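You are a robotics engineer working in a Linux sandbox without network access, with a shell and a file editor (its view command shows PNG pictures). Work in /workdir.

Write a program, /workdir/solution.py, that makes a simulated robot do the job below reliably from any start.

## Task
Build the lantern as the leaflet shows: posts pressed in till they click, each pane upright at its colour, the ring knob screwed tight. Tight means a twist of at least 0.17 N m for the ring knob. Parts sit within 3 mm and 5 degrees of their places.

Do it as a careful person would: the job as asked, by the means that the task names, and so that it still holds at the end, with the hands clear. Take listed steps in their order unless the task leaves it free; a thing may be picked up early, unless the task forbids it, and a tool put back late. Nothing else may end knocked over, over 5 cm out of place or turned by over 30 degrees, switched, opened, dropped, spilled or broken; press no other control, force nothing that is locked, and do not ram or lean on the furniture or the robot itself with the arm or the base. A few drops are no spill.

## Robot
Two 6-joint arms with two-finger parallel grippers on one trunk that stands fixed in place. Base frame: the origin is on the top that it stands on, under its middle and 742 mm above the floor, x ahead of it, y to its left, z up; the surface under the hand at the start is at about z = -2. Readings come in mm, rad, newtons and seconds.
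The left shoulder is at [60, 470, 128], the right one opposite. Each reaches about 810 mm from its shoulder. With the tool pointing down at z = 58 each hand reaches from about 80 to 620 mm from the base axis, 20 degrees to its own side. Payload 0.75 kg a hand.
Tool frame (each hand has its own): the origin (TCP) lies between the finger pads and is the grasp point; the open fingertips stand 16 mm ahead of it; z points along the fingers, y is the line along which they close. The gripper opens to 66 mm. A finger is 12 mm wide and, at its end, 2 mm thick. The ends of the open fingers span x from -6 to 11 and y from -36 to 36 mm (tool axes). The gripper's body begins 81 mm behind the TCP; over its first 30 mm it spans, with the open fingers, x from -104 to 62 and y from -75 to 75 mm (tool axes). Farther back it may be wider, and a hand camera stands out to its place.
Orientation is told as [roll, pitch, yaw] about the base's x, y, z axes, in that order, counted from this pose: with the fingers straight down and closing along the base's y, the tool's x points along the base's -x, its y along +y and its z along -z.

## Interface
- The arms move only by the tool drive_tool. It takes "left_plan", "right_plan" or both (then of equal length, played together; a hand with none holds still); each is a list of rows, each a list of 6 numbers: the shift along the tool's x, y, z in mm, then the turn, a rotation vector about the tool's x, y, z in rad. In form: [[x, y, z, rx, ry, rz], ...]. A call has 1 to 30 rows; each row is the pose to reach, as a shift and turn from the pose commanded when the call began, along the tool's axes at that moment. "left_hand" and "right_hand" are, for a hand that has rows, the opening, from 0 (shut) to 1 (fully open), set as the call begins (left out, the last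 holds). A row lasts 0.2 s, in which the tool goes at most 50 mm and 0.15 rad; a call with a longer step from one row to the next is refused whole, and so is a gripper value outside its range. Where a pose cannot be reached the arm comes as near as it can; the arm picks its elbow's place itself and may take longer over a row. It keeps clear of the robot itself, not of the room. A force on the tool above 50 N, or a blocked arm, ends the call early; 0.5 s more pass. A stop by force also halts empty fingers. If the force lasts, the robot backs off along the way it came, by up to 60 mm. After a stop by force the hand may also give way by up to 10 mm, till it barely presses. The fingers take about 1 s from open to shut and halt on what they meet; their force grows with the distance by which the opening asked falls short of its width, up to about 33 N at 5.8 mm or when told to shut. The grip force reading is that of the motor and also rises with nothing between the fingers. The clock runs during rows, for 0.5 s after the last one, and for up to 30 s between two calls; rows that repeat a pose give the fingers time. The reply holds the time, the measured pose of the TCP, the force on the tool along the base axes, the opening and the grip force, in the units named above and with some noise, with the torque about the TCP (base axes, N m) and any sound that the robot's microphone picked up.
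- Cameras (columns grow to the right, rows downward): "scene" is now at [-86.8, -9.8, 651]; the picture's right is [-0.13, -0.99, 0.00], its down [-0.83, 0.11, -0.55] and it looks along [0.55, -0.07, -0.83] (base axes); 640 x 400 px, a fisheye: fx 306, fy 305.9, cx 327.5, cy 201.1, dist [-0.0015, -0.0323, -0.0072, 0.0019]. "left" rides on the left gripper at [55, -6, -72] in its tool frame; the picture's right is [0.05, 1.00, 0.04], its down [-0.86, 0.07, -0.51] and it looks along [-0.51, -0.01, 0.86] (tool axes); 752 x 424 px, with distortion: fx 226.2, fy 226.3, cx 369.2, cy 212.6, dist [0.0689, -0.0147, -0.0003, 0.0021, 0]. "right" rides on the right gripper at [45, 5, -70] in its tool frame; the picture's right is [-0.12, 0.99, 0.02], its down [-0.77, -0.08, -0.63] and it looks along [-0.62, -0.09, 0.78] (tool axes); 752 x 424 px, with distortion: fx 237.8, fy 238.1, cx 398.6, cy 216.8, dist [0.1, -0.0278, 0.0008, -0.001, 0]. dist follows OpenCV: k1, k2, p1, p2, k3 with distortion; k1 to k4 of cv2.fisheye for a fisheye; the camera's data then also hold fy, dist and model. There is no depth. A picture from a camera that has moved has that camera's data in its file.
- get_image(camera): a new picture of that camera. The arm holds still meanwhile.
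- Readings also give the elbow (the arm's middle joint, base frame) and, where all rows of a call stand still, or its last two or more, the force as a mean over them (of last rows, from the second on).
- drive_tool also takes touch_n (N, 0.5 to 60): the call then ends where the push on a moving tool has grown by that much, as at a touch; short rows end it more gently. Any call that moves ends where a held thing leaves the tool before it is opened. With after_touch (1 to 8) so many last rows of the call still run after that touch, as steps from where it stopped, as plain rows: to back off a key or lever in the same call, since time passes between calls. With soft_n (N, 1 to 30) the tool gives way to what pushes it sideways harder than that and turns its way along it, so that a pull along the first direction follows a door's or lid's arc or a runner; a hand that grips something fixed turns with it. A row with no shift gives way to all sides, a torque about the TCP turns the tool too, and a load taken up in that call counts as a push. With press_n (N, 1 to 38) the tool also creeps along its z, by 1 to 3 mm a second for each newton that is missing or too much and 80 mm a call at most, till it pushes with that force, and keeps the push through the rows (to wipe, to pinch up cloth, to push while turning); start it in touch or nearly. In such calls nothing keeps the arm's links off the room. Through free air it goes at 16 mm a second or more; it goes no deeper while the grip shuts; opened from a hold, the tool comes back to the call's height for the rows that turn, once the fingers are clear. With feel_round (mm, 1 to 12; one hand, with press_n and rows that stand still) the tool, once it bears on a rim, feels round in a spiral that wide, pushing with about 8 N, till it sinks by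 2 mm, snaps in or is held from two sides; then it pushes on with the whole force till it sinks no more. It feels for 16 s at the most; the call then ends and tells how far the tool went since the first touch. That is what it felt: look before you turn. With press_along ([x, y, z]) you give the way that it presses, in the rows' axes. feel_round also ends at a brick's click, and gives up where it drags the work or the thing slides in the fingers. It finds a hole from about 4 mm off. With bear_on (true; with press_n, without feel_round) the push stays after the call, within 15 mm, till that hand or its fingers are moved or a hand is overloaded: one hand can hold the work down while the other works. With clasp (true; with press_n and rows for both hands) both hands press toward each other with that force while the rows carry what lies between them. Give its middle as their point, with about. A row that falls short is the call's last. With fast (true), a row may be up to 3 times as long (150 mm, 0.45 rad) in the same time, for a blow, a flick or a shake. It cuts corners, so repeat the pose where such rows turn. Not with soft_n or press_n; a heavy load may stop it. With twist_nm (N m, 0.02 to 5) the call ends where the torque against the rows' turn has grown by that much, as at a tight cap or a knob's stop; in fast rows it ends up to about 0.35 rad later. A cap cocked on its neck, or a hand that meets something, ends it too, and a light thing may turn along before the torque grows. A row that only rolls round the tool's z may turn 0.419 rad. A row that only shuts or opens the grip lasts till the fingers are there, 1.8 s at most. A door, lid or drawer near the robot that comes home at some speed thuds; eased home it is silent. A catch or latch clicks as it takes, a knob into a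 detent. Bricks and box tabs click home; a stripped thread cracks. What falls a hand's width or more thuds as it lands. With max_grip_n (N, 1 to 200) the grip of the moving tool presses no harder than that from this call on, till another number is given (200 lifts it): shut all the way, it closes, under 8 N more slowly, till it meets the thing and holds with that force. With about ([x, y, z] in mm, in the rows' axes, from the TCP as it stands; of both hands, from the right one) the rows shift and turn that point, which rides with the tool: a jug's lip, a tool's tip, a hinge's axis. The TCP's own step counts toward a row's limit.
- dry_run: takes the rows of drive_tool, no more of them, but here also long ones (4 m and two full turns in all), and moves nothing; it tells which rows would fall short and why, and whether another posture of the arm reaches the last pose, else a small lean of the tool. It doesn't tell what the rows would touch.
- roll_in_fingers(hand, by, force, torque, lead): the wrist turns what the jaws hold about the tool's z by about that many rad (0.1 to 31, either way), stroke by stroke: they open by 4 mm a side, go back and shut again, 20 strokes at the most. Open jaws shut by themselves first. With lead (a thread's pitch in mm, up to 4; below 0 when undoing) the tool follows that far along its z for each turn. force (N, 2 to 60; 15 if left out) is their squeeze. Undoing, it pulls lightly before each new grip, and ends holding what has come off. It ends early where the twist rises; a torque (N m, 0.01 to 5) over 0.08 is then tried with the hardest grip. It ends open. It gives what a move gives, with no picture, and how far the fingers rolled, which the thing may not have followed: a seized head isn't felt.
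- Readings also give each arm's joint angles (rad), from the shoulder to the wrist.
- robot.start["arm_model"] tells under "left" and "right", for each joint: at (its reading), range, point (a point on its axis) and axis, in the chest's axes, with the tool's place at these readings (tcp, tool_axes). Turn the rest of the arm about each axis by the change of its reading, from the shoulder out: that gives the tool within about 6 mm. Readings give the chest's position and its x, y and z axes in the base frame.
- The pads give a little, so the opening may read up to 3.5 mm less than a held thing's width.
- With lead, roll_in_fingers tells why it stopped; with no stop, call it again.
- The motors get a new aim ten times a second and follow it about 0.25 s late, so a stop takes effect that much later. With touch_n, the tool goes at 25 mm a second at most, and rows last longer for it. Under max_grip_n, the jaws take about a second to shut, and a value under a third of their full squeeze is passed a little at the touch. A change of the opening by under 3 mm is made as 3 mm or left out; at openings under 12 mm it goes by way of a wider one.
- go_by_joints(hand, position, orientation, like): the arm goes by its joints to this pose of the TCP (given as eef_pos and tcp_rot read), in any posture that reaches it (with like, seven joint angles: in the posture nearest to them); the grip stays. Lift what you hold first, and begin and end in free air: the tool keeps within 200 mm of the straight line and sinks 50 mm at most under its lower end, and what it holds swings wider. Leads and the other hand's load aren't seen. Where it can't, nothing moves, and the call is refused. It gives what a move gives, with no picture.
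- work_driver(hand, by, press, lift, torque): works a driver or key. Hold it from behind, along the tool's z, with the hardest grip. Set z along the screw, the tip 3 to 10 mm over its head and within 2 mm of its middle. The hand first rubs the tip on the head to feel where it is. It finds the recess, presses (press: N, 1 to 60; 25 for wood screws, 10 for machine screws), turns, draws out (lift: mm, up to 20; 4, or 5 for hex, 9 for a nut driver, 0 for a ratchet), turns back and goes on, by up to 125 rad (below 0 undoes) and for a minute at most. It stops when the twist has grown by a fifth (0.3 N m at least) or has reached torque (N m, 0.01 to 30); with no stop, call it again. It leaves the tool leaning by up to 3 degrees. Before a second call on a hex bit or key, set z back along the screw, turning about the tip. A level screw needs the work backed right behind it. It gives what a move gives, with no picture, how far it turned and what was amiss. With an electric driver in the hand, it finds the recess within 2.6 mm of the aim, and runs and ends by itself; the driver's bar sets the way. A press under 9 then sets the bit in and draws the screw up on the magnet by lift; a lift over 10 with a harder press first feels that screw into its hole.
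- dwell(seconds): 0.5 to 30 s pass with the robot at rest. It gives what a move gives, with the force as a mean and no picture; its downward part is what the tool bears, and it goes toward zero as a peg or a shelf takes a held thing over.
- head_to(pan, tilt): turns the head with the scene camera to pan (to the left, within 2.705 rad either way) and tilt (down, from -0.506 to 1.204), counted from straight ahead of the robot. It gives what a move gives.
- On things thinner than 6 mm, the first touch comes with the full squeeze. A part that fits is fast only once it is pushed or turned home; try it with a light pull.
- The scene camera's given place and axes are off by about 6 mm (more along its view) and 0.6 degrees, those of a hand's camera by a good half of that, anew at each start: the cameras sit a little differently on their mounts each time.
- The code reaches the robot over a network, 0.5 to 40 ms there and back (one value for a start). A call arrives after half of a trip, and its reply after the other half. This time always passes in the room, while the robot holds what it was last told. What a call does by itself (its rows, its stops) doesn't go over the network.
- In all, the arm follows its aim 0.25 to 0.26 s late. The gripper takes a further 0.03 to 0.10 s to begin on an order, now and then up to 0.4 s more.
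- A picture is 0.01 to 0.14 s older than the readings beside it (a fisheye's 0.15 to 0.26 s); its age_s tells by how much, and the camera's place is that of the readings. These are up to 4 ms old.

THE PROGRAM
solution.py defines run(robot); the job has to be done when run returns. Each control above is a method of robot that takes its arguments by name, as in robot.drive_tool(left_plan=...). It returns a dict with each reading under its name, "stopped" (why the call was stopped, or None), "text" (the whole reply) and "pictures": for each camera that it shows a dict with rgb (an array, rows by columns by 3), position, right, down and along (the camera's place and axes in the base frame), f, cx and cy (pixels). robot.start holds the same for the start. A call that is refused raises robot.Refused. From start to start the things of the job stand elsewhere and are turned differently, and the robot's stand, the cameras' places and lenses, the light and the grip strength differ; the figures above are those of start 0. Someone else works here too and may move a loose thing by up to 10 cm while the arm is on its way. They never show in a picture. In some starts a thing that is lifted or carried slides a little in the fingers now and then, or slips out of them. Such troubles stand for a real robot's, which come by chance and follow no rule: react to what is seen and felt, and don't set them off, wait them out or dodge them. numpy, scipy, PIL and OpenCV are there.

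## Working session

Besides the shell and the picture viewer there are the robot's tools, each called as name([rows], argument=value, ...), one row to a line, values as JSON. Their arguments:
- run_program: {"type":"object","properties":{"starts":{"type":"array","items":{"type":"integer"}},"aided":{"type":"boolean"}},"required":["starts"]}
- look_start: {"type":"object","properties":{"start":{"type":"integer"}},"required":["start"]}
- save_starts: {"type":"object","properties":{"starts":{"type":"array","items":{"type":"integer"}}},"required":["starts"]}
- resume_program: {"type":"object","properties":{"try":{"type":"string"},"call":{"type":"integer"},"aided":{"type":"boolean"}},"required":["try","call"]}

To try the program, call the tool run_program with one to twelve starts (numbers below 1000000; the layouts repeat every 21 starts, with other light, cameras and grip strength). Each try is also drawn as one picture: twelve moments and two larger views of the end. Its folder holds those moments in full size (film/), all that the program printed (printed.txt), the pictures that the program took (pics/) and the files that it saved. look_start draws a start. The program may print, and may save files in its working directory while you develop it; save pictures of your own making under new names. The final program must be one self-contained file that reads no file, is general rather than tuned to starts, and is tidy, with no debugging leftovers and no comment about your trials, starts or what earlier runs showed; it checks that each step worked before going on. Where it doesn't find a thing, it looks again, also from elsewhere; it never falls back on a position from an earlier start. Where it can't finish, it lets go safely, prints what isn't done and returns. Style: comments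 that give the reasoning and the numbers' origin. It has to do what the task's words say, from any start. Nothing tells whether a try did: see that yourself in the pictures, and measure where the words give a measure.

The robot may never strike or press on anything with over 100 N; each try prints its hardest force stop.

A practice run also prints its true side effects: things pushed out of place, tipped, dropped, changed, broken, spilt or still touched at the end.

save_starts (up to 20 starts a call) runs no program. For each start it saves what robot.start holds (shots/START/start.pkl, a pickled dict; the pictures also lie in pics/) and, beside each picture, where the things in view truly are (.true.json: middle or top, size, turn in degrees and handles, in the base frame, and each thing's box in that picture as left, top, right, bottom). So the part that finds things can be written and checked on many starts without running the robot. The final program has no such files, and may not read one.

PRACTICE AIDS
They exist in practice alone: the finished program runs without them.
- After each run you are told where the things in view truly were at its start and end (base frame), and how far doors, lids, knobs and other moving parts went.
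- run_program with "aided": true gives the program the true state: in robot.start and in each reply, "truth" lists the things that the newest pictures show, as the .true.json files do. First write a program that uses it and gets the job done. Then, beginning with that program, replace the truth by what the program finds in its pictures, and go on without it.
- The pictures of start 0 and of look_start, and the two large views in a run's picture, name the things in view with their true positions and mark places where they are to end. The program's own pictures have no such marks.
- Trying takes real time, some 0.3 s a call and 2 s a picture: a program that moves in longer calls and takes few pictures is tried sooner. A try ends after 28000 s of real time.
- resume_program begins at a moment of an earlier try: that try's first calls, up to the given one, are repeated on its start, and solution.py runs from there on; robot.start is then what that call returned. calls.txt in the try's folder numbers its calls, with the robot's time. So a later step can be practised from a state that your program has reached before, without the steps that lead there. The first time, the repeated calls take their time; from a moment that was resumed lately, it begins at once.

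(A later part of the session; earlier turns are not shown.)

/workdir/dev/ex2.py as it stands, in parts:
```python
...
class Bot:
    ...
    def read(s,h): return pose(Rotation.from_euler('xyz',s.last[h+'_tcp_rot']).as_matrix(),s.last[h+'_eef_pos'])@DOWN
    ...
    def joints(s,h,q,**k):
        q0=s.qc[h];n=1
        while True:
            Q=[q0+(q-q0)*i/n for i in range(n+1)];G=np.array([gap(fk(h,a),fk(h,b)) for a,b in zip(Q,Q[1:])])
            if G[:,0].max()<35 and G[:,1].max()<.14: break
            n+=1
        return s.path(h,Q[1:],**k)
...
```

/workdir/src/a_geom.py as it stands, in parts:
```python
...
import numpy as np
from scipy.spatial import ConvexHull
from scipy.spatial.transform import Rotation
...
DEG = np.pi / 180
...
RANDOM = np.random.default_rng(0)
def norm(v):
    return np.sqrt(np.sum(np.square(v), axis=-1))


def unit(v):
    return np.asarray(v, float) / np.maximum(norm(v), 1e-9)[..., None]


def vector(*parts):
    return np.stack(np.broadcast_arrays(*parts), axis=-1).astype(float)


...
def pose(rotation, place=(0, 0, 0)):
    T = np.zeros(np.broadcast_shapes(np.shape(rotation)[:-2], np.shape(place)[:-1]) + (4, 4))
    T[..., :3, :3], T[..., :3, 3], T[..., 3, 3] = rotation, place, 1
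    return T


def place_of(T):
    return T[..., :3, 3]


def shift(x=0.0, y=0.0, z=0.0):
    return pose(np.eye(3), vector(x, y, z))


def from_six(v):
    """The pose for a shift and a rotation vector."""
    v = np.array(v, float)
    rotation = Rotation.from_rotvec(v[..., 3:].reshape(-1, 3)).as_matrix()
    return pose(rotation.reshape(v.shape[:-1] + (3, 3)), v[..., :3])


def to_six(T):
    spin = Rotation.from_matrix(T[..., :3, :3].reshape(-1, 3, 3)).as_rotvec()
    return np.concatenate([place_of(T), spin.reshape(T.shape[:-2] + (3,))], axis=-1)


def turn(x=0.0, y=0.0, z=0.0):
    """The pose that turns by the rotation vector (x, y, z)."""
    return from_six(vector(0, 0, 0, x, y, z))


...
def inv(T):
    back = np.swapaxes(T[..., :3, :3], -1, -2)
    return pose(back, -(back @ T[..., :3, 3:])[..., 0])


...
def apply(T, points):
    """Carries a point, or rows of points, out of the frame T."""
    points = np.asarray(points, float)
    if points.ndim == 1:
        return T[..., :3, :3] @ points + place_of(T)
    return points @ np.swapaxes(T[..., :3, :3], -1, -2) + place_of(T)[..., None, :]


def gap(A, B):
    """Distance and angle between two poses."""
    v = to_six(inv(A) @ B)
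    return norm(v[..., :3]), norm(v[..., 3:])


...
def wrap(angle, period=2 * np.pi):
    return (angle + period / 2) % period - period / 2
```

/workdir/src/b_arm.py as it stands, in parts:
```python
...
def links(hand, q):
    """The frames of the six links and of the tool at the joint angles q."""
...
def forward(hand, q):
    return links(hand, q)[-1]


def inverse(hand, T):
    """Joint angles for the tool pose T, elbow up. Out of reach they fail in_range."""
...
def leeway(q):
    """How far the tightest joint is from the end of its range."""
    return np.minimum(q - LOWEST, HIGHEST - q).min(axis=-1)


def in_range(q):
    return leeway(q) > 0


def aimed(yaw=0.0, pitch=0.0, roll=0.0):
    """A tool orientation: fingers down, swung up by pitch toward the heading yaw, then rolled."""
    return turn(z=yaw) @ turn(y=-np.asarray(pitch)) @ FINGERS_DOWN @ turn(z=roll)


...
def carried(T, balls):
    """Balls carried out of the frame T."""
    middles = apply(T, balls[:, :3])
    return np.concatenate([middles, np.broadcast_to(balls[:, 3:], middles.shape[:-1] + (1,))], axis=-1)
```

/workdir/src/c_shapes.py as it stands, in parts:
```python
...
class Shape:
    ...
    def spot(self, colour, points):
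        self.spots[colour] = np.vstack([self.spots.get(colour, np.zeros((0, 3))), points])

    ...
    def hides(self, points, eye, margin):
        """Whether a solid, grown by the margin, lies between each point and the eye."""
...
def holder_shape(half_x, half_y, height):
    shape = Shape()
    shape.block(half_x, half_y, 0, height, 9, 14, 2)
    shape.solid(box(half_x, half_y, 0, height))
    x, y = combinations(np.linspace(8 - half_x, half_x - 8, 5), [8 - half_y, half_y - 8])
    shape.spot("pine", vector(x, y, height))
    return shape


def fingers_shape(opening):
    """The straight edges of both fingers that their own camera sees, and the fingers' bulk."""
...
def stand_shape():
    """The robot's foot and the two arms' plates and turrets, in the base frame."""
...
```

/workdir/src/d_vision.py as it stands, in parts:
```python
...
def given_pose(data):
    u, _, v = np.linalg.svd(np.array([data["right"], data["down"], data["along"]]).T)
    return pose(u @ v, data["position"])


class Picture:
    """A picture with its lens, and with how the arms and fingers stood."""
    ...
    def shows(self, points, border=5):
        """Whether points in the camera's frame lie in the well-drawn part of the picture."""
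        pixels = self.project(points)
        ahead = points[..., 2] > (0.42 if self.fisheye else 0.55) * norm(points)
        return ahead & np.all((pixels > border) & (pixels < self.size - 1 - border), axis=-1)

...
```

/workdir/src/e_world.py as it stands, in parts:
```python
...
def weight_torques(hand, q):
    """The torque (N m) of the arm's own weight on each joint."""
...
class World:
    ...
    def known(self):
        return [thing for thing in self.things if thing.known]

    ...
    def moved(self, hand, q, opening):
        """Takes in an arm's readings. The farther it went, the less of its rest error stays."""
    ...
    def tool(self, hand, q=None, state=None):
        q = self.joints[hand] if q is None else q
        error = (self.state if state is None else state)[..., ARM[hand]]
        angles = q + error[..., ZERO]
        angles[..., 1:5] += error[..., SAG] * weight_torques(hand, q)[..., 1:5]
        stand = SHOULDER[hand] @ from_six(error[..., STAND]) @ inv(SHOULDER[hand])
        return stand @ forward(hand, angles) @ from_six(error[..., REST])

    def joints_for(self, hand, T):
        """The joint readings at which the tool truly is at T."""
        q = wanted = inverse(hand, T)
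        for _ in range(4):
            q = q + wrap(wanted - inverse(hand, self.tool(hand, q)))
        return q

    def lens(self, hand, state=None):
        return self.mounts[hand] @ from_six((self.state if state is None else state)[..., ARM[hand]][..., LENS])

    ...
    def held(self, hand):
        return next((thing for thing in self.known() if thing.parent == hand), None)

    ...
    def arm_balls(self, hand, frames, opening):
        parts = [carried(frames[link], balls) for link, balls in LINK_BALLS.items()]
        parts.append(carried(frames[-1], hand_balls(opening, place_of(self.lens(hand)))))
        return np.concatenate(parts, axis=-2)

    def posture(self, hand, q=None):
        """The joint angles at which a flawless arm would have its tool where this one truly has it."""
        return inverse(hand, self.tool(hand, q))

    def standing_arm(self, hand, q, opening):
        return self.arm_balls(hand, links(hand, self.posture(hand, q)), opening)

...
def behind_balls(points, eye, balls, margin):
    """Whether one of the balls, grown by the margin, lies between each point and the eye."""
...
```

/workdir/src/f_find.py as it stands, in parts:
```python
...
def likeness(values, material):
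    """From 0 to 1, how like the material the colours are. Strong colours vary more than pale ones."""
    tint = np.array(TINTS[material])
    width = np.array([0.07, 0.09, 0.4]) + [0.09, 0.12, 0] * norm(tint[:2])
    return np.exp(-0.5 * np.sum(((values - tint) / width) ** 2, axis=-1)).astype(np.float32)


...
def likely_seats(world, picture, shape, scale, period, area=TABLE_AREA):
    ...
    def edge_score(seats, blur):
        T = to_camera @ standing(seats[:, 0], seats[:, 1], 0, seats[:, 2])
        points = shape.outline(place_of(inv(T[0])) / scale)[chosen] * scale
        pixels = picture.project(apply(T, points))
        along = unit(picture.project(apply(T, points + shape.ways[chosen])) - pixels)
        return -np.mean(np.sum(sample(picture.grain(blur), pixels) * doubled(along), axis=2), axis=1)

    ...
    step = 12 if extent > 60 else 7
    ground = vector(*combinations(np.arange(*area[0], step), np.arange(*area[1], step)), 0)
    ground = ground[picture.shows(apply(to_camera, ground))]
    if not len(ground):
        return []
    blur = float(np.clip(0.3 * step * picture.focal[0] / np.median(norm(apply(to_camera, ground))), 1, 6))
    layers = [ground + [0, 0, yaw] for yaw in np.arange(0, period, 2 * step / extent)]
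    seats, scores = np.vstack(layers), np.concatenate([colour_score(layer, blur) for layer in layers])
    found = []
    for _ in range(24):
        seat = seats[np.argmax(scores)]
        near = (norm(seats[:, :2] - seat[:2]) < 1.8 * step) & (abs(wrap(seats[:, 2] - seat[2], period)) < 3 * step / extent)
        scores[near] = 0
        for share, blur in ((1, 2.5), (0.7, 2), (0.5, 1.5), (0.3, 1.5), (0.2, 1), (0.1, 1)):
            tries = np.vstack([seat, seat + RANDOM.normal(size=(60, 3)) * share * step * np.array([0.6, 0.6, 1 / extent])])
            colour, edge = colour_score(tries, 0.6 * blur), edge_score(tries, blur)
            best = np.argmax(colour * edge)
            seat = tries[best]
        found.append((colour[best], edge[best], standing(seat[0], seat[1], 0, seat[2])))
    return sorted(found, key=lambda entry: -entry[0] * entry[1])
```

```bash
cd /workdir/dev; sed -i 's/+ \[0.09, 0.12, 0\] \* norm/+ np.array([0.09, 0.12, 0]) * norm/' ../src/f_find.py; python t19.py 0 1 2 3 4 5 6 7 8 9 > /tmp/o1 2>&1 & python t19.py 10 11 12 13 14 15 16 17 18 19 20 > /tmp/o2 2>&1; wait; cat /tmp/o1 /tmp/o2 | sed 's/\(base\|post h\|copper\|top fr\|pane h\|leafle\|candle\|ring k\) //g'
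```

```text
0 8,-0 c67 e41 a3 m69 | 4,-0 c69 e40 a59 m68 | 9,1 c45 e20 a86 m87 | 8,-1 c81 e58 a12 m95 | 8,-1 c42 e15 a75 m68 | 192,-27 c49 e24 a87 | 5,1 c78 e65 a16 m96 | 7,3 c61 e34 a75 m54 6s
1 16,1 c76 e63 a5 m74 | 16,2 c85 e48 a55 m83 | 29,2 c76 e55 a30 m77 | 8,1 c87 e61 a35 m94 | 802,-7 c62 e10 a81 m36 | 832,179 c58 e18 a83 | 20,1 c70 e58 a19 m97 | 9,4 c69 e42 a63 m62 6s
2 7,0 c86 e58 a3 m72 | 7,0 c69 e49 a78 m78 | 5,-0 c91 e67 a12 m91 | 906,-75 c65 e9 a76 m45 | 4,-2 c92 e68 a16 m100 | 4,-2 c39 e40 a54 m68 6s
3 7,0 c89 e51 a5 m72 | 10,-0 c76 e48 a34 m85 | 9,1 c96 e64 a33 m95 | 439,8 c49 e24 a73 m27 | 8,-1 c94 e68 a12 m100 | 10,4 c62 e33 a71 m55 5s
4 5,0 c85 e54 a3 m71 | 6,1 c86 e46 a60 m81 | 6,0 c61 e50 a73 m83 | 7,0 c93 e61 a14 m97 | 914,66 c68 e8 a87 m43 | 21,15 c46 e20 a93 | 8,2 c79 e72 a23 m100 | 5,-9 c56 e35 a49 m58 5s
5 7,0 c68 e43 a4 m74 | 6,-1 c88 e42 a55 m80 | 3,-1 c75 e51 a35 m76 | 8,-1 c87 e60 a9 m97 | 867,-81 c81 e7 a71 m25 | 121,-8 c49 e31 a82 | 6,-1 c86 e70 a24 m100 | 8,1 c69 e41 a64 m73 5s
6 10,1 c83 e60 a3 m74 | 14,1 c64 e40 a67 m73 | 10,1 c88 e56 a25 m87 | 11,0 c94 e58 a34 m96 | 10,2 c57 e30 a62 m58 | 734,-89 c75 e14 a96 | 10,0 c80 e65 a7 m92 | 12,4 c49 e41 a40 m61 5s
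7 9,0 c90 e57 a2 m70 | 10,2 c81 e43 a62 m72 | 10,1 c63 e53 a74 m77 | 10,0 c94 e62 a10 m93 | 9,1 c67 e43 a57 m67 | 12,1 c56 e39 a80 | 12,-2 c19 e61 a80 m93 | 11,2 c67 e43 a60 m80 5s
8 8,1 c85 e56 a3 m72 | 7,4 c59 e33 a77 m73 | 11,1 c77 e54 a30 m79 | 6,1 c90 e60 a11 m97 | 954,-9 c65 e10 a96 m17 | 824,178 c73 e21 a84 | 7,-0 c88 e72 a10 m100 | 9,-7 c60 e39 a62 m58 5s
9 3,-0 c66 e43 a7 m74 | 5,-0 c71 e53 a56 m84 | 2,-0 c82 e54 a28 m88 | 3,-0 c87 e62 a22 m97 | 3,1 c51 e37 a70 m64 | 15,1 c47 e49 a41 | 2,1 c65 e57 a23 m88 | 2,4 c52 e37 a55 m63 5s
10 8,4 c48 e35 a6 m71 | 8,0 c64 e41 a56 m77 | 6,1 c78 e55 a24 m80 | 10,1 c87 e59 a9 m96 | 8,3 c39 e25 a62 m71 | 659,-43 c54 e23 a92 | 6,1 c74 e69 a9 m99 | 9,1 c60 e45 a43 m65 6s
11 5,-0 c76 e57 a3 m70 | 3,0 c70 e49 a51 m84 | 10,-0 c48 e48 a86 m62 | 1,-1 c76 e59 a26 m97 | 933,33 c58 e8 a77 m12 | 179,-75 c69 e19 a93 | 4,-1 c78 e71 a15 m100 | 6,1 c60 e51 a33 m67 5s
12 3,0 c87 e56 a3 m76 | 6,-5 c71 e36 a71 m73 | 5,1 c86 e53 a23 m82 | 6,1 c96 e59 a14 m95 | 8,1 c72 e41 a59 m69 | 9,-0 c61 e32 a57 | 4,-3 c87 e71 a20 m100 | 5,6 c59 e45 a51 m59 5s
13 9,-1 c89 e58 a4 m77 | 7,-1 c65 e38 a55 m71 | 13,-0 c77 e54 a26 m83 | 5,-0 c95 e57 a33 m98 | 11,-2 c82 e51 a59 m77 | 10,0 c90 e70 a18 m99 | 11,-1 c59 e43 a54 m53 4s
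14 9,0 c78 e54 a5 m70 | 12,6 c80 e43 a61 m83 | 6,0 c88 e50 a27 m85 | 7,0 c94 e60 a28 m94 | 916,-25 c76 e9 a53 m3 | 959,-89 c60 e10 a89 | 6,2 c87 e69 a21 m100 | 8,-2 c55 e43 a35 m65 5s
15 14,0 c86 e61 a2 m69 | 18,1 c65 e45 a58 m69 | 645,-17 c65 e48 a48 m32 | 330,13 c34 e16 a64 m23 | 13,2 c25 e42 a34 m59 | 743,-89 c63 e12 a92 | 16,-3 c59 e67 a26 m93 | 15,5 c59 e40 a73 m44 5s
16 3,0 c82 e59 a6 m73 | 5,0 c66 e45 a54 m73 | 9,0 c61 e53 a82 m82 | 3,1 c91 e57 a21 m97 | 954,2 c48 e14 a78 m8 | 877,-95 c67 e11 a90 | 5,-2 c71 e66 a14 m100 | 5,-2 c52 e44 a42 m62 5s
17 10,0 c77 e45 a4 m71 | 14,1 c67 e41 a60 m76 | 16,2 c65 e48 a32 m71 | 10,0 c86 e60 a11 m93 | 975,-24 c67 e9 a83 m33 | 18,0 c63 e33 a91 | 10,2 c75 e69 a8 m100 | 9,6 c51 e35 a85 m53 6s
18 9,-4 c39 e32 a8 m76 | 12,1 c61 e34 a70 m74 | 10,1 c69 e55 a80 m84 | 14,2 c93 e58 a37 m95 | 916,-47 c37 e10 a81 m5 | 876,-89 c70 e10 a98 | 6,2 c73 e71 a15 m100 | 12,-3 c65 e43 a50 m55 5s
19 4,0 c66 e40 a4 m72 | 4,-0 c66 e41 a61 m65 | 6,-1 c77 e53 a29 m78 | 3,-1 c86 e60 a14 m92 | 961,83 c68 e15 a67 m27 | 872,177 c61 e13 a97 | 1,1 c83 e73 a9 m100 | 1,-1 c60 e34 a59 m59 6s
20 8,-1 c52 e36 a5 m70 | 7,3 c63 e35 a77 m75 | 8,1 c90 e56 a30 m80 | 6,0 c91 e59 a12 m95 | 884,-17 c71 e17 a95 m18 | 838,-91 c74 e14 a94 | 6,-1 c85 e72 a13 m100 | 8,2 c66 e45 a49 m61 6s
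```

```bash
cd /workdir && python - <<'E'
s=open('src/f_find.py').read()
s=s.replace('''    found = []
''','''    seats, scores = seats[np.argsort(-scores)[:8000]], np.sort(scores)[::-1][:8000]
    scores *= np.concatenate([edge_score(seats[i:i + 1000], 3) for i in range(0, len(seats), 1000)])
    found = []
''').replace('for _ in range(24):','for _ in range(16):').replace('scores[near] = 0','scores[near] = -1')
open('src/f_find.py','w').write(s)
s=open('src/c_shapes.py').read()
s=s.replace('''    shape.spot("pine", vector(x, y, height))
''','''    shape.spot("pine", vector(x, y, height))
    shape.spot("table", vector(1.3 * x, y * (half_y + 25) / (half_y - 8), 0))
''')
open('src/c_shapes.py','w').write(s)
E
cat > src/g_plan.py <<'E'
# ----------------------------------------------------------------------------
# Free space, ways through it, and places to look from
# ----------------------------------------------------------------------------


class Trouble(Exception):
    """A step cannot go on as planned."""


STAND_SHAPE = stand_shape()


def shape_balls(shape, scale):
    """A thing in the hand collides as its edges do."""
    return np.vstack([np.c_[shape.points, abs(shape.radii)][::3], np.pad(shape.corners[::2], ((0, 0), (0, 1)))]) * scale


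def ball_gap(balls, others):
    """The least gap between two sets of balls, for each of a stack of the first."""
    a, b = balls[..., :3], others[..., :3]
    squares = np.sum(a * a, axis=-1)[..., None] + np.sum(b * b, axis=-1)[..., None, :] - 2 * a @ np.swapaxes(b, -1, -2)
    return (np.sqrt(abs(squares)) - balls[..., 3:] - others[..., None, :, 3]).min(axis=(-1, -2))


def shape_gap(balls, shape, T, scale):
    """The least gap between a shape at T and each of a stack of sets of balls."""
    points, radii = apply(inv(T), balls[..., :3]) / scale, balls[..., 3]
    gaps = np.maximum(shape.corners.min(axis=0) - points, points - shape.corners.max(axis=0)).max(axis=-1)
    near = gaps < radii + 40
    gaps[near] = shape.distance(points[near])
    return (gaps * scale - radii).min(axis=-1)


class Space:
    """The room that one arm has, as things and the other arm stand now."""

    def __init__(self, world, hand, opening=None, ignore=(), loaded=True, alone=False, extra=()):
        self.world, self.hand = world, hand
        self.opening = world.openings[hand] if opening is None else opening
        things = [t for t in world.known() if t not in ignore and t.parent not in ((hand, OTHER[hand]) if alone else (hand,))]
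        self.solids = [(t.shape, world.pose(t), world.size(t)) for t in things] + [(STAND_SHAPE, np.eye(4), 1.0), *extra]
        self.balls = POLE_BALLS
        if not alone:
            self.balls = np.vstack([POLE_BALLS, world.standing_arm(OTHER[hand], None, world.openings[OTHER[hand]])])
        self.load, held = np.zeros((0, 4)), world.held(hand)
        if held and loaded:
            self.load = carried(inv(world.tool(hand)) @ world.pose(held), shape_balls(held.shape, world.scale))

    def clearance(self, q):
        """For rows of joint angles, the gap to the nearest obstacle; -99 where they are out of range."""
        result = np.full(len(q), -99.0)
        usable = np.flatnonzero(in_range(q) & in_range(q - self.world.state[ARM[self.hand]][ZERO]))
        for start in range(0, len(usable), 300):
            rows = usable[start:start + 300]
            frames = links(self.hand, q[rows])
            balls = np.concatenate([self.world.arm_balls(self.hand, frames, self.opening),
                                    carried(frames[-1], self.load)], axis=1)
            # The robot refuses to come close to itself, so its own parts count as larger.
            gaps = [(balls[..., 2] - balls[..., 3]).min(axis=1) - self.world.table, ball_gap(balls, self.balls) - 12,
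                    ball_gap(balls[:, 16:], balls[:, :11])]
            result[rows] = np.min(gaps + [shape_gap(balls, *solid) for solid in self.solids], axis=0)
        return result

    def room(self, poses):
        """The clearance for any stack of tool poses."""
        return self.clearance(inverse(self.hand, poses).reshape(-1, 6)).reshape(poses.shape[:-2])

    def between(self, a, b, step):
        """Joint angles from a to b, so close that the tool goes at most a step (and 0.13 rad) from one to the next."""
        tools = forward(self.hand, np.linspace(a, b, 9))
        distances, angles = gap(tools[:-1], tools[1:])
        return np.linspace(a, b, 2 + int(8 * max(distances.max() / step, angles.max() / min(step / 150, 0.13))))

    def route(self, goal):
        """Corner points of a free way to the goal: the shortest path through random postures.

        Legs are checked only once they are on that path. The way keeps as wide a margin as can
        be had, except near its ends.
        """
        start = np.clip(self.world.posture(self.hand), LOWEST + 0.001, HIGHEST - 0.001)
        ends = np.array([start, goal])
        tools, room = forward(self.hand, ends), self.clearance(ends)
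        lifted = inverse(self.hand, shift(z=np.array([[40], [90], [150], [220]])) @ tools).reshape(-1, 6)
        drawn_in = inverse(self.hand, tools @ shift(z=np.array([[-50], [-120]]))).reshape(-1, 6)
        mixed = start + RANDOM.uniform(-0.2, 1.2, (500, 1)).clip(0, 1) * (goal - start)
        mixed += RANDOM.normal((0, -0.3, 0, 0, 0, 0), (0.25, 0.3, 0.4, 0.3, 0.35, 0.4), (500, 6)) * RANDOM.uniform(0.2, 1.5, (500, 1))
        nodes = np.vstack([lifted, drawn_in, mixed])
        spare = self.clearance(nodes)

        def free(a, b, margin):
            q = self.between(a, b, 12)
            distances, angles = gap(tools[:, None], forward(self.hand, q))
            needed = np.minimum(margin, (room[:, None] - 1.5 + 0.15 * (distances + 60 * angles)).min(axis=0))
            return np.all(self.clearance(q) >= needed)

        for margin in (35, 18, 8):
            points = np.vstack([ends, nodes[spare > margin][:120]])
            cost = norm((points[:, None] - points) * [450, 450, 350, 150, 200, 100]) + 30
            passed = set()
            for _ in range(150):
                before = dijkstra(cost, indices=0, return_predecessors=True)[1]
                if before[1] < 0:
                    break
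                path = [1]
                while path[0]:
                    path.insert(0, before[path[0]])
                for leg in set(zip(path, path[1:])) - passed:
                    if not free(points[leg[0]], points[leg[1]], margin):
                        cost[leg] = cost[leg[::-1]] = np.inf
                        cost[[node for node in leg if node > 1]] += 25  # its other legs are likely blocked too
                        break
                    passed.add(leg)
                else:
                    return points[path]
        raise Trouble(f"no free way for the {self.hand} arm")


def sharpness(world, things, focus, radius, hand, picture, tools):
    """For each tool pose and each thing, how well the hand's camera would fix the thing's place near the focus.

    A visible edge tells the place across the plane through it and the eye, the better the nearer it is.
    """
    cameras = tools @ world.lens(hand)
    eyes, fingers = place_of(cameras)[:, None], fingers_shape(world.openings[hand])
    other_arm = world.standing_arm(OTHER[hand], None, world.openings[OTHER[hand]])
    poses = {thing: world.pose(thing) for thing in world.known()}
    result = []
    for thing in things:
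        points = apply(poses[thing], thing.shape.points * world.scale)
        weights = np.exp(-0.5 * (norm(points - focus) / radius) ** 2) + 1e-9
        chosen = np.searchsorted(np.cumsum(weights), np.linspace(0.01, 0.99, 40) * weights.sum())
        points, ways = points[chosen], thing.shape.ways[chosen] @ poses[thing][:3, :3].T
        seen = picture.shows(apply(inv(cameras), points), 15) & ~behind_balls(points, eyes, other_arm, 3)
        seen &= ~fingers.hides(apply(inv(tools), points), place_of(world.lens(hand)), 2)
        for other, T in poses.items():
            size = world.size(other)
            hidden = other.shape.hides(apply(inv(T), points) / size, apply(inv(T), eyes) / size, -0.2 if other is thing else 1)
            seen &= ~hidden | (other is thing) & (thing.shape.radii[chosen] != 0)
        across = np.cross(ways, unit(points - eyes)) * (seen * 150 / np.maximum(norm(points - eyes), 100))[..., None]
        result.append(np.swapaxes(across, 1, 2) @ across / 40)
    return np.array(result)


def viewpoints(space, things, focus, radius, picture, already=0.0):
    """Joint angles from which to look at the things round the focus, best first, each with its sharpness."""
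    world, hand, count = space.world, space.hand, 6000
    sight = aimed(RANDOM.uniform(-np.pi, np.pi, count), RANDOM.uniform(0, 95 * DEG, count), RANDOM.normal(0, 0.8, count))
    # The focus is to show beyond the fingertips or between them.
    tools = sight @ turn(x=RANDOM.normal(0, 0.2, count)) @ turn(y=RANDOM.uniform(8 * DEG, 45 * DEG, count))
    distance = RANDOM.uniform(90, 190 + radius, (count, 1))
    tools[:, :3, 3] = focus - distance * sight[:, :3, 2] - apply(tools, place_of(world.lens(hand)))
    tools = tools[leeway(inverse(hand, tools)) > 0.05][:900]
    tools = tools[space.room(tools) > 22][:200]
    if not len(tools):
        raise Trouble(f"the {hand} camera has nowhere to look from")
    q, gained = inverse(hand, tools), sharpness(world, things, focus, radius, hand, picture, tools)
    blur = np.sqrt(np.trace(np.linalg.inv(gained + already + 0.01 * np.eye(3)), axis1=-1, axis2=-2)).mean(axis=0)
    order = np.argsort(blur * (1 + 0.02 * norm(q - world.joints[hand])))
    return [(q[i], gained[:, i:i + 1]) for i in order[:4]]


E
sed -i 's/^from scipy.spatial import ConvexHull/from scipy.sparse.csgraph import dijkstra\nfrom scipy.spatial import ConvexHull/' src/a_geom.py
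cat > src/h_motion.py <<'E'
# ----------------------------------------------------------------------------
# Moving the soft arms
# ----------------------------------------------------------------------------

# A joint trails its aim by its friction's worth (rad), and gives to the arm's weight (rad per N m).
PLAY = np.array([0.003, 0.012, 0.009, 0.0055, 0.0055, 0.0055])
GIVE = np.array([0, 0.0026, 0.0022, 0.015, 0.01, 0])


def read_pose(reading, hand):
    return pose(Rotation.from_euler("xyz", reading[hand + "_tcp_rot"]).as_matrix(), reading[hand + "_eef_pos"]) @ FINGERS_DOWN


class Body:
    """The robot's controls in terms of true poses, with the joints' friction made up for."""

    def __init__(self, robot):
        self.robot, start = robot, robot.start
        self.world = World({hand: inv(read_pose(start, hand)) @ given_pose(start["pictures"][hand]) for hand in SIDE})
        self.take_in(start)
        self.pictures = {camera: Picture(camera, data, self.world.joints, self.world.openings)
                         for camera, data in start["pictures"].items()}
        self.aim = {hand: read_pose(start, hand) for hand in SIDE}  # the commanded pose, from which rows count
        self.aim_known = dict.fromkeys(SIDE, False)
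        self.lead = {hand: np.array([-PLAY, PLAY]) for hand in SIDE}  # what it takes to move each joint down and up
        self.heard = ""

    def take_in(self, reply):
        self.reading = reply
        for hand in SIDE:
            self.world.moved(hand, inverse(hand, read_pose(reply, hand)), reply[hand + "_opening"])

    def call(self, control, **arguments):
        try:
            reply = getattr(self.robot, control)(**arguments)
        except self.robot.Refused as refusal:
            raise Trouble(f"{control} was refused: {refusal}") from None
        if "left_eef_pos" in reply:
            self.take_in(reply)
        self.heard += " ".join(line for line in reply["text"].splitlines() if "sound" in line or "heard" in line)
        return reply

    def snap(self, camera):
        data, world = self.call("get_image", camera=camera)["pictures"][camera], self.world
        if camera in SIDE:
            world.moved(camera, inverse(camera, given_pose(data) @ inv(world.mounts[camera])), world.openings[camera])
        self.pictures[camera] = Picture(camera, data, world.joints, world.openings)
        return self.pictures[camera]

    def force(self, hand):
        return np.array(self.reading.get(hand + "_mean force", self.reading[hand + "_contact_force"]), float)

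    def send(self, hand, aims, **options):
        """Plays commanded poses as rows. Returns whether they all ran."""
        for first in range(0, len(aims), 30):
            rows = aims[first:first + 30]
            reply = self.call("drive_tool", **{hand + "_plan": to_six(inv(self.aim[hand]) @ rows).round(6).tolist()}, **options)
            self.aim[hand] = rows[-1]
            if reply["stopped"] or "measured one" in reply["text"] or gap(rows[-1], read_pose(reply, hand))[0] > 40:
                self.lose_aim(hand)
                return False
        return True

    def lose_aim(self, hand):
        self.aim[hand], self.aim_known[hand] = read_pose(self.reading, hand), False

    def regain_aim(self, hand):
        """Commands, in free air, the pose that the arm has anyway, so that rows count from a known pose."""
        q = self.world.joints[hand]
        T = forward(hand, q - GIVE * weight_torques(hand, q))
        angles = Rotation.from_matrix((T @ FINGERS_DOWN)[:3, :3]).as_euler("xyz")
        self.call("go_by_joints", hand=hand, position=place_of(T).tolist(), orientation=angles.tolist(),
                  like=np.insert(q, 2, 0).tolist())
        self.aim[hand], self.aim_known[hand], self.lead[hand] = T, True, np.array([-PLAY, PLAY])

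    def follow(self, hand, tools, touching=False, **options):
        """Takes the tool through true poses, a row each.

        Each joint is aimed ahead by what it takes to move it that way, and one that is to stay is
        aimed at the middle of its play. In free air, what is left over at the end corrects that lead.
        """
        world, lead = self.world, self.lead[hand]
        wanted = np.vstack([world.joints[hand], world.joints_for(hand, tools)])
        sense, last = np.zeros(wanted.shape), wanted[0]
        for i in range(1, len(wanted)):
            moves = abs(wanted[i] - last) > [0.0004, 0.0004, 0.0005, 0.001, 0.001, 0.002]
            sense[i], last = np.where(moves, np.sign(wanted[i] - last), sense[i - 1]), np.where(moves, wanted[i], last)
        sense[0] = 0.7 * sense[1]
        rests = [1, 1] if touching else [1, 1, 1, 0.3]
        wanted, sense = np.vstack([wanted] + [wanted[-1]] * len(rests)), np.vstack([sense, np.outer(rests, sense[-1])])
        aims = wanted - GIVE * weight_torques(hand, wanted) + lead.mean(axis=0) + sense * (lead[1] - lead[0]) / 2
        if not self.send(hand, forward(hand, aims), **options):
            return False
        if not touching:
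            lead += 0.6 * wrap(wanted[-1] - world.joints[hand]) * np.array([sense[-1] < 0, sense[-1] > 0])
            np.clip(lead, np.array([-PLAY, PLAY]) - 0.015, np.array([-PLAY, PLAY]) + 0.015, out=lead)
        return True

    def straight(self, hand, T, step=15.0, **options):
        start = self.world.tool(hand)
        way = to_six(inv(start) @ T)
        count = int(np.ceil(max(norm(way[:3]) / step, norm(way[3:]) / 0.1, 1)))
        return self.follow(hand, start @ from_six(np.outer(np.arange(1, count + 1) / count, way)), **options)

    def settle(self, hand, T, points=((0, 0, 0),), within=0.5, tries=6):
        """Nudges the tool to T till the points that it carries are within so much sideways. Returns how far they are."""
        for attempt in range(tries + 1):
            off = apply(self.world.tool(hand), points) - apply(T, points)
            miss = max(norm(off * [1, 1, 0.4]).max(), within * gap(self.world.tool(hand), T)[1] / DEG)
            if miss < within or attempt == tries:
                return miss
            if not self.straight(hand, T, 5.0):
                raise Trouble(f"the {hand} arm was stopped: {self.reading['stopped']}")

    def travel(self, hand, goal, opening=None):
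        """Goes to the joint angles by a free way, changing the opening as it sets off."""
        space = Space(self.world, hand, max(opening or 0, self.world.openings[hand]))
        corners = space.route(goal)
        rows = np.vstack([space.between(a, b, 30 if len(space.load) else 36)[1:] for a, b in zip(corners, corners[1:])])
        options = {} if opening is None else {hand + "_hand": opening / FULL_OPENING}
        if not self.follow(hand, forward(hand, rows), **options):
            raise Trouble(f"the {hand} arm was stopped on its way: {self.reading['stopped']}")
        if not self.aim_known[hand] and space.clearance(goal[None])[0] > 10:
            self.regain_aim(hand)

    def grip(self, hand, opening, **options):
        self.send(hand, np.array([self.aim[hand]] * 2), **{hand + "_hand": min(opening / FULL_OPENING, 1.0)}, **options)


E
cd dev; python t19.py 0 1 2 3 4 5 8 > /tmp/o1 2>&1 & python t19.py 11 14 16 17 18 19 20 > /tmp/o2 2>&1; wait; cat /tmp/o1 /tmp/o2 | cut -d'|' -f5,6
```

```text
 pane h 5,-4 c46 e20 a73 m71 | leafle 14,-1 c36 e46 a87 
 pane h 22,1 c50 e47 a64 m65 | leafle 598,111 c45 e37 a88 
 candle 4,-1 c90 e68 a17 m100 | ring k 6,-4 c39 e40 a53 m72 5s
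 candle 7,3 c94 e68 a11 m100 | ring k 9,3 c62 e33 a71 m54 5s
 pane h 9,-1 c54 e39 a69 m63 | leafle 14,-1 c41 e41 a92 
 pane h 5,-0 c55 e41 a64 m61 | leafle 120,-8 c49 e31 a94 
 pane h 10,2 c67 e56 a65 m81 | leafle 27,1 c60 e38 a77 
 pane h 11,0 c47 e48 a81 m56 | leafle 151,82 c58 e21 a100 
 pane h 12,-1 c55 e42 a65 m61 | leafle 41,-0 c47 e44 a85 
 pane h 9,0 c50 e49 a76 m60 | leafle 16,5 c48 e34 a97 
 pane h 17,0 c57 e36 a74 m68 | leafle 23,-0 c63 e32 a91 
 pane h 11,3 c46 e42 a57 m63 | leafle 135,-2 c47 e27 a91 
 pane h 7,1 c56 e43 a76 m52 | leafle 15,3 c53 e32 a72 
 pane h 6,-0 c66 e47 a65 m76 | leafle 21,-1 c47 e41 a81 
```

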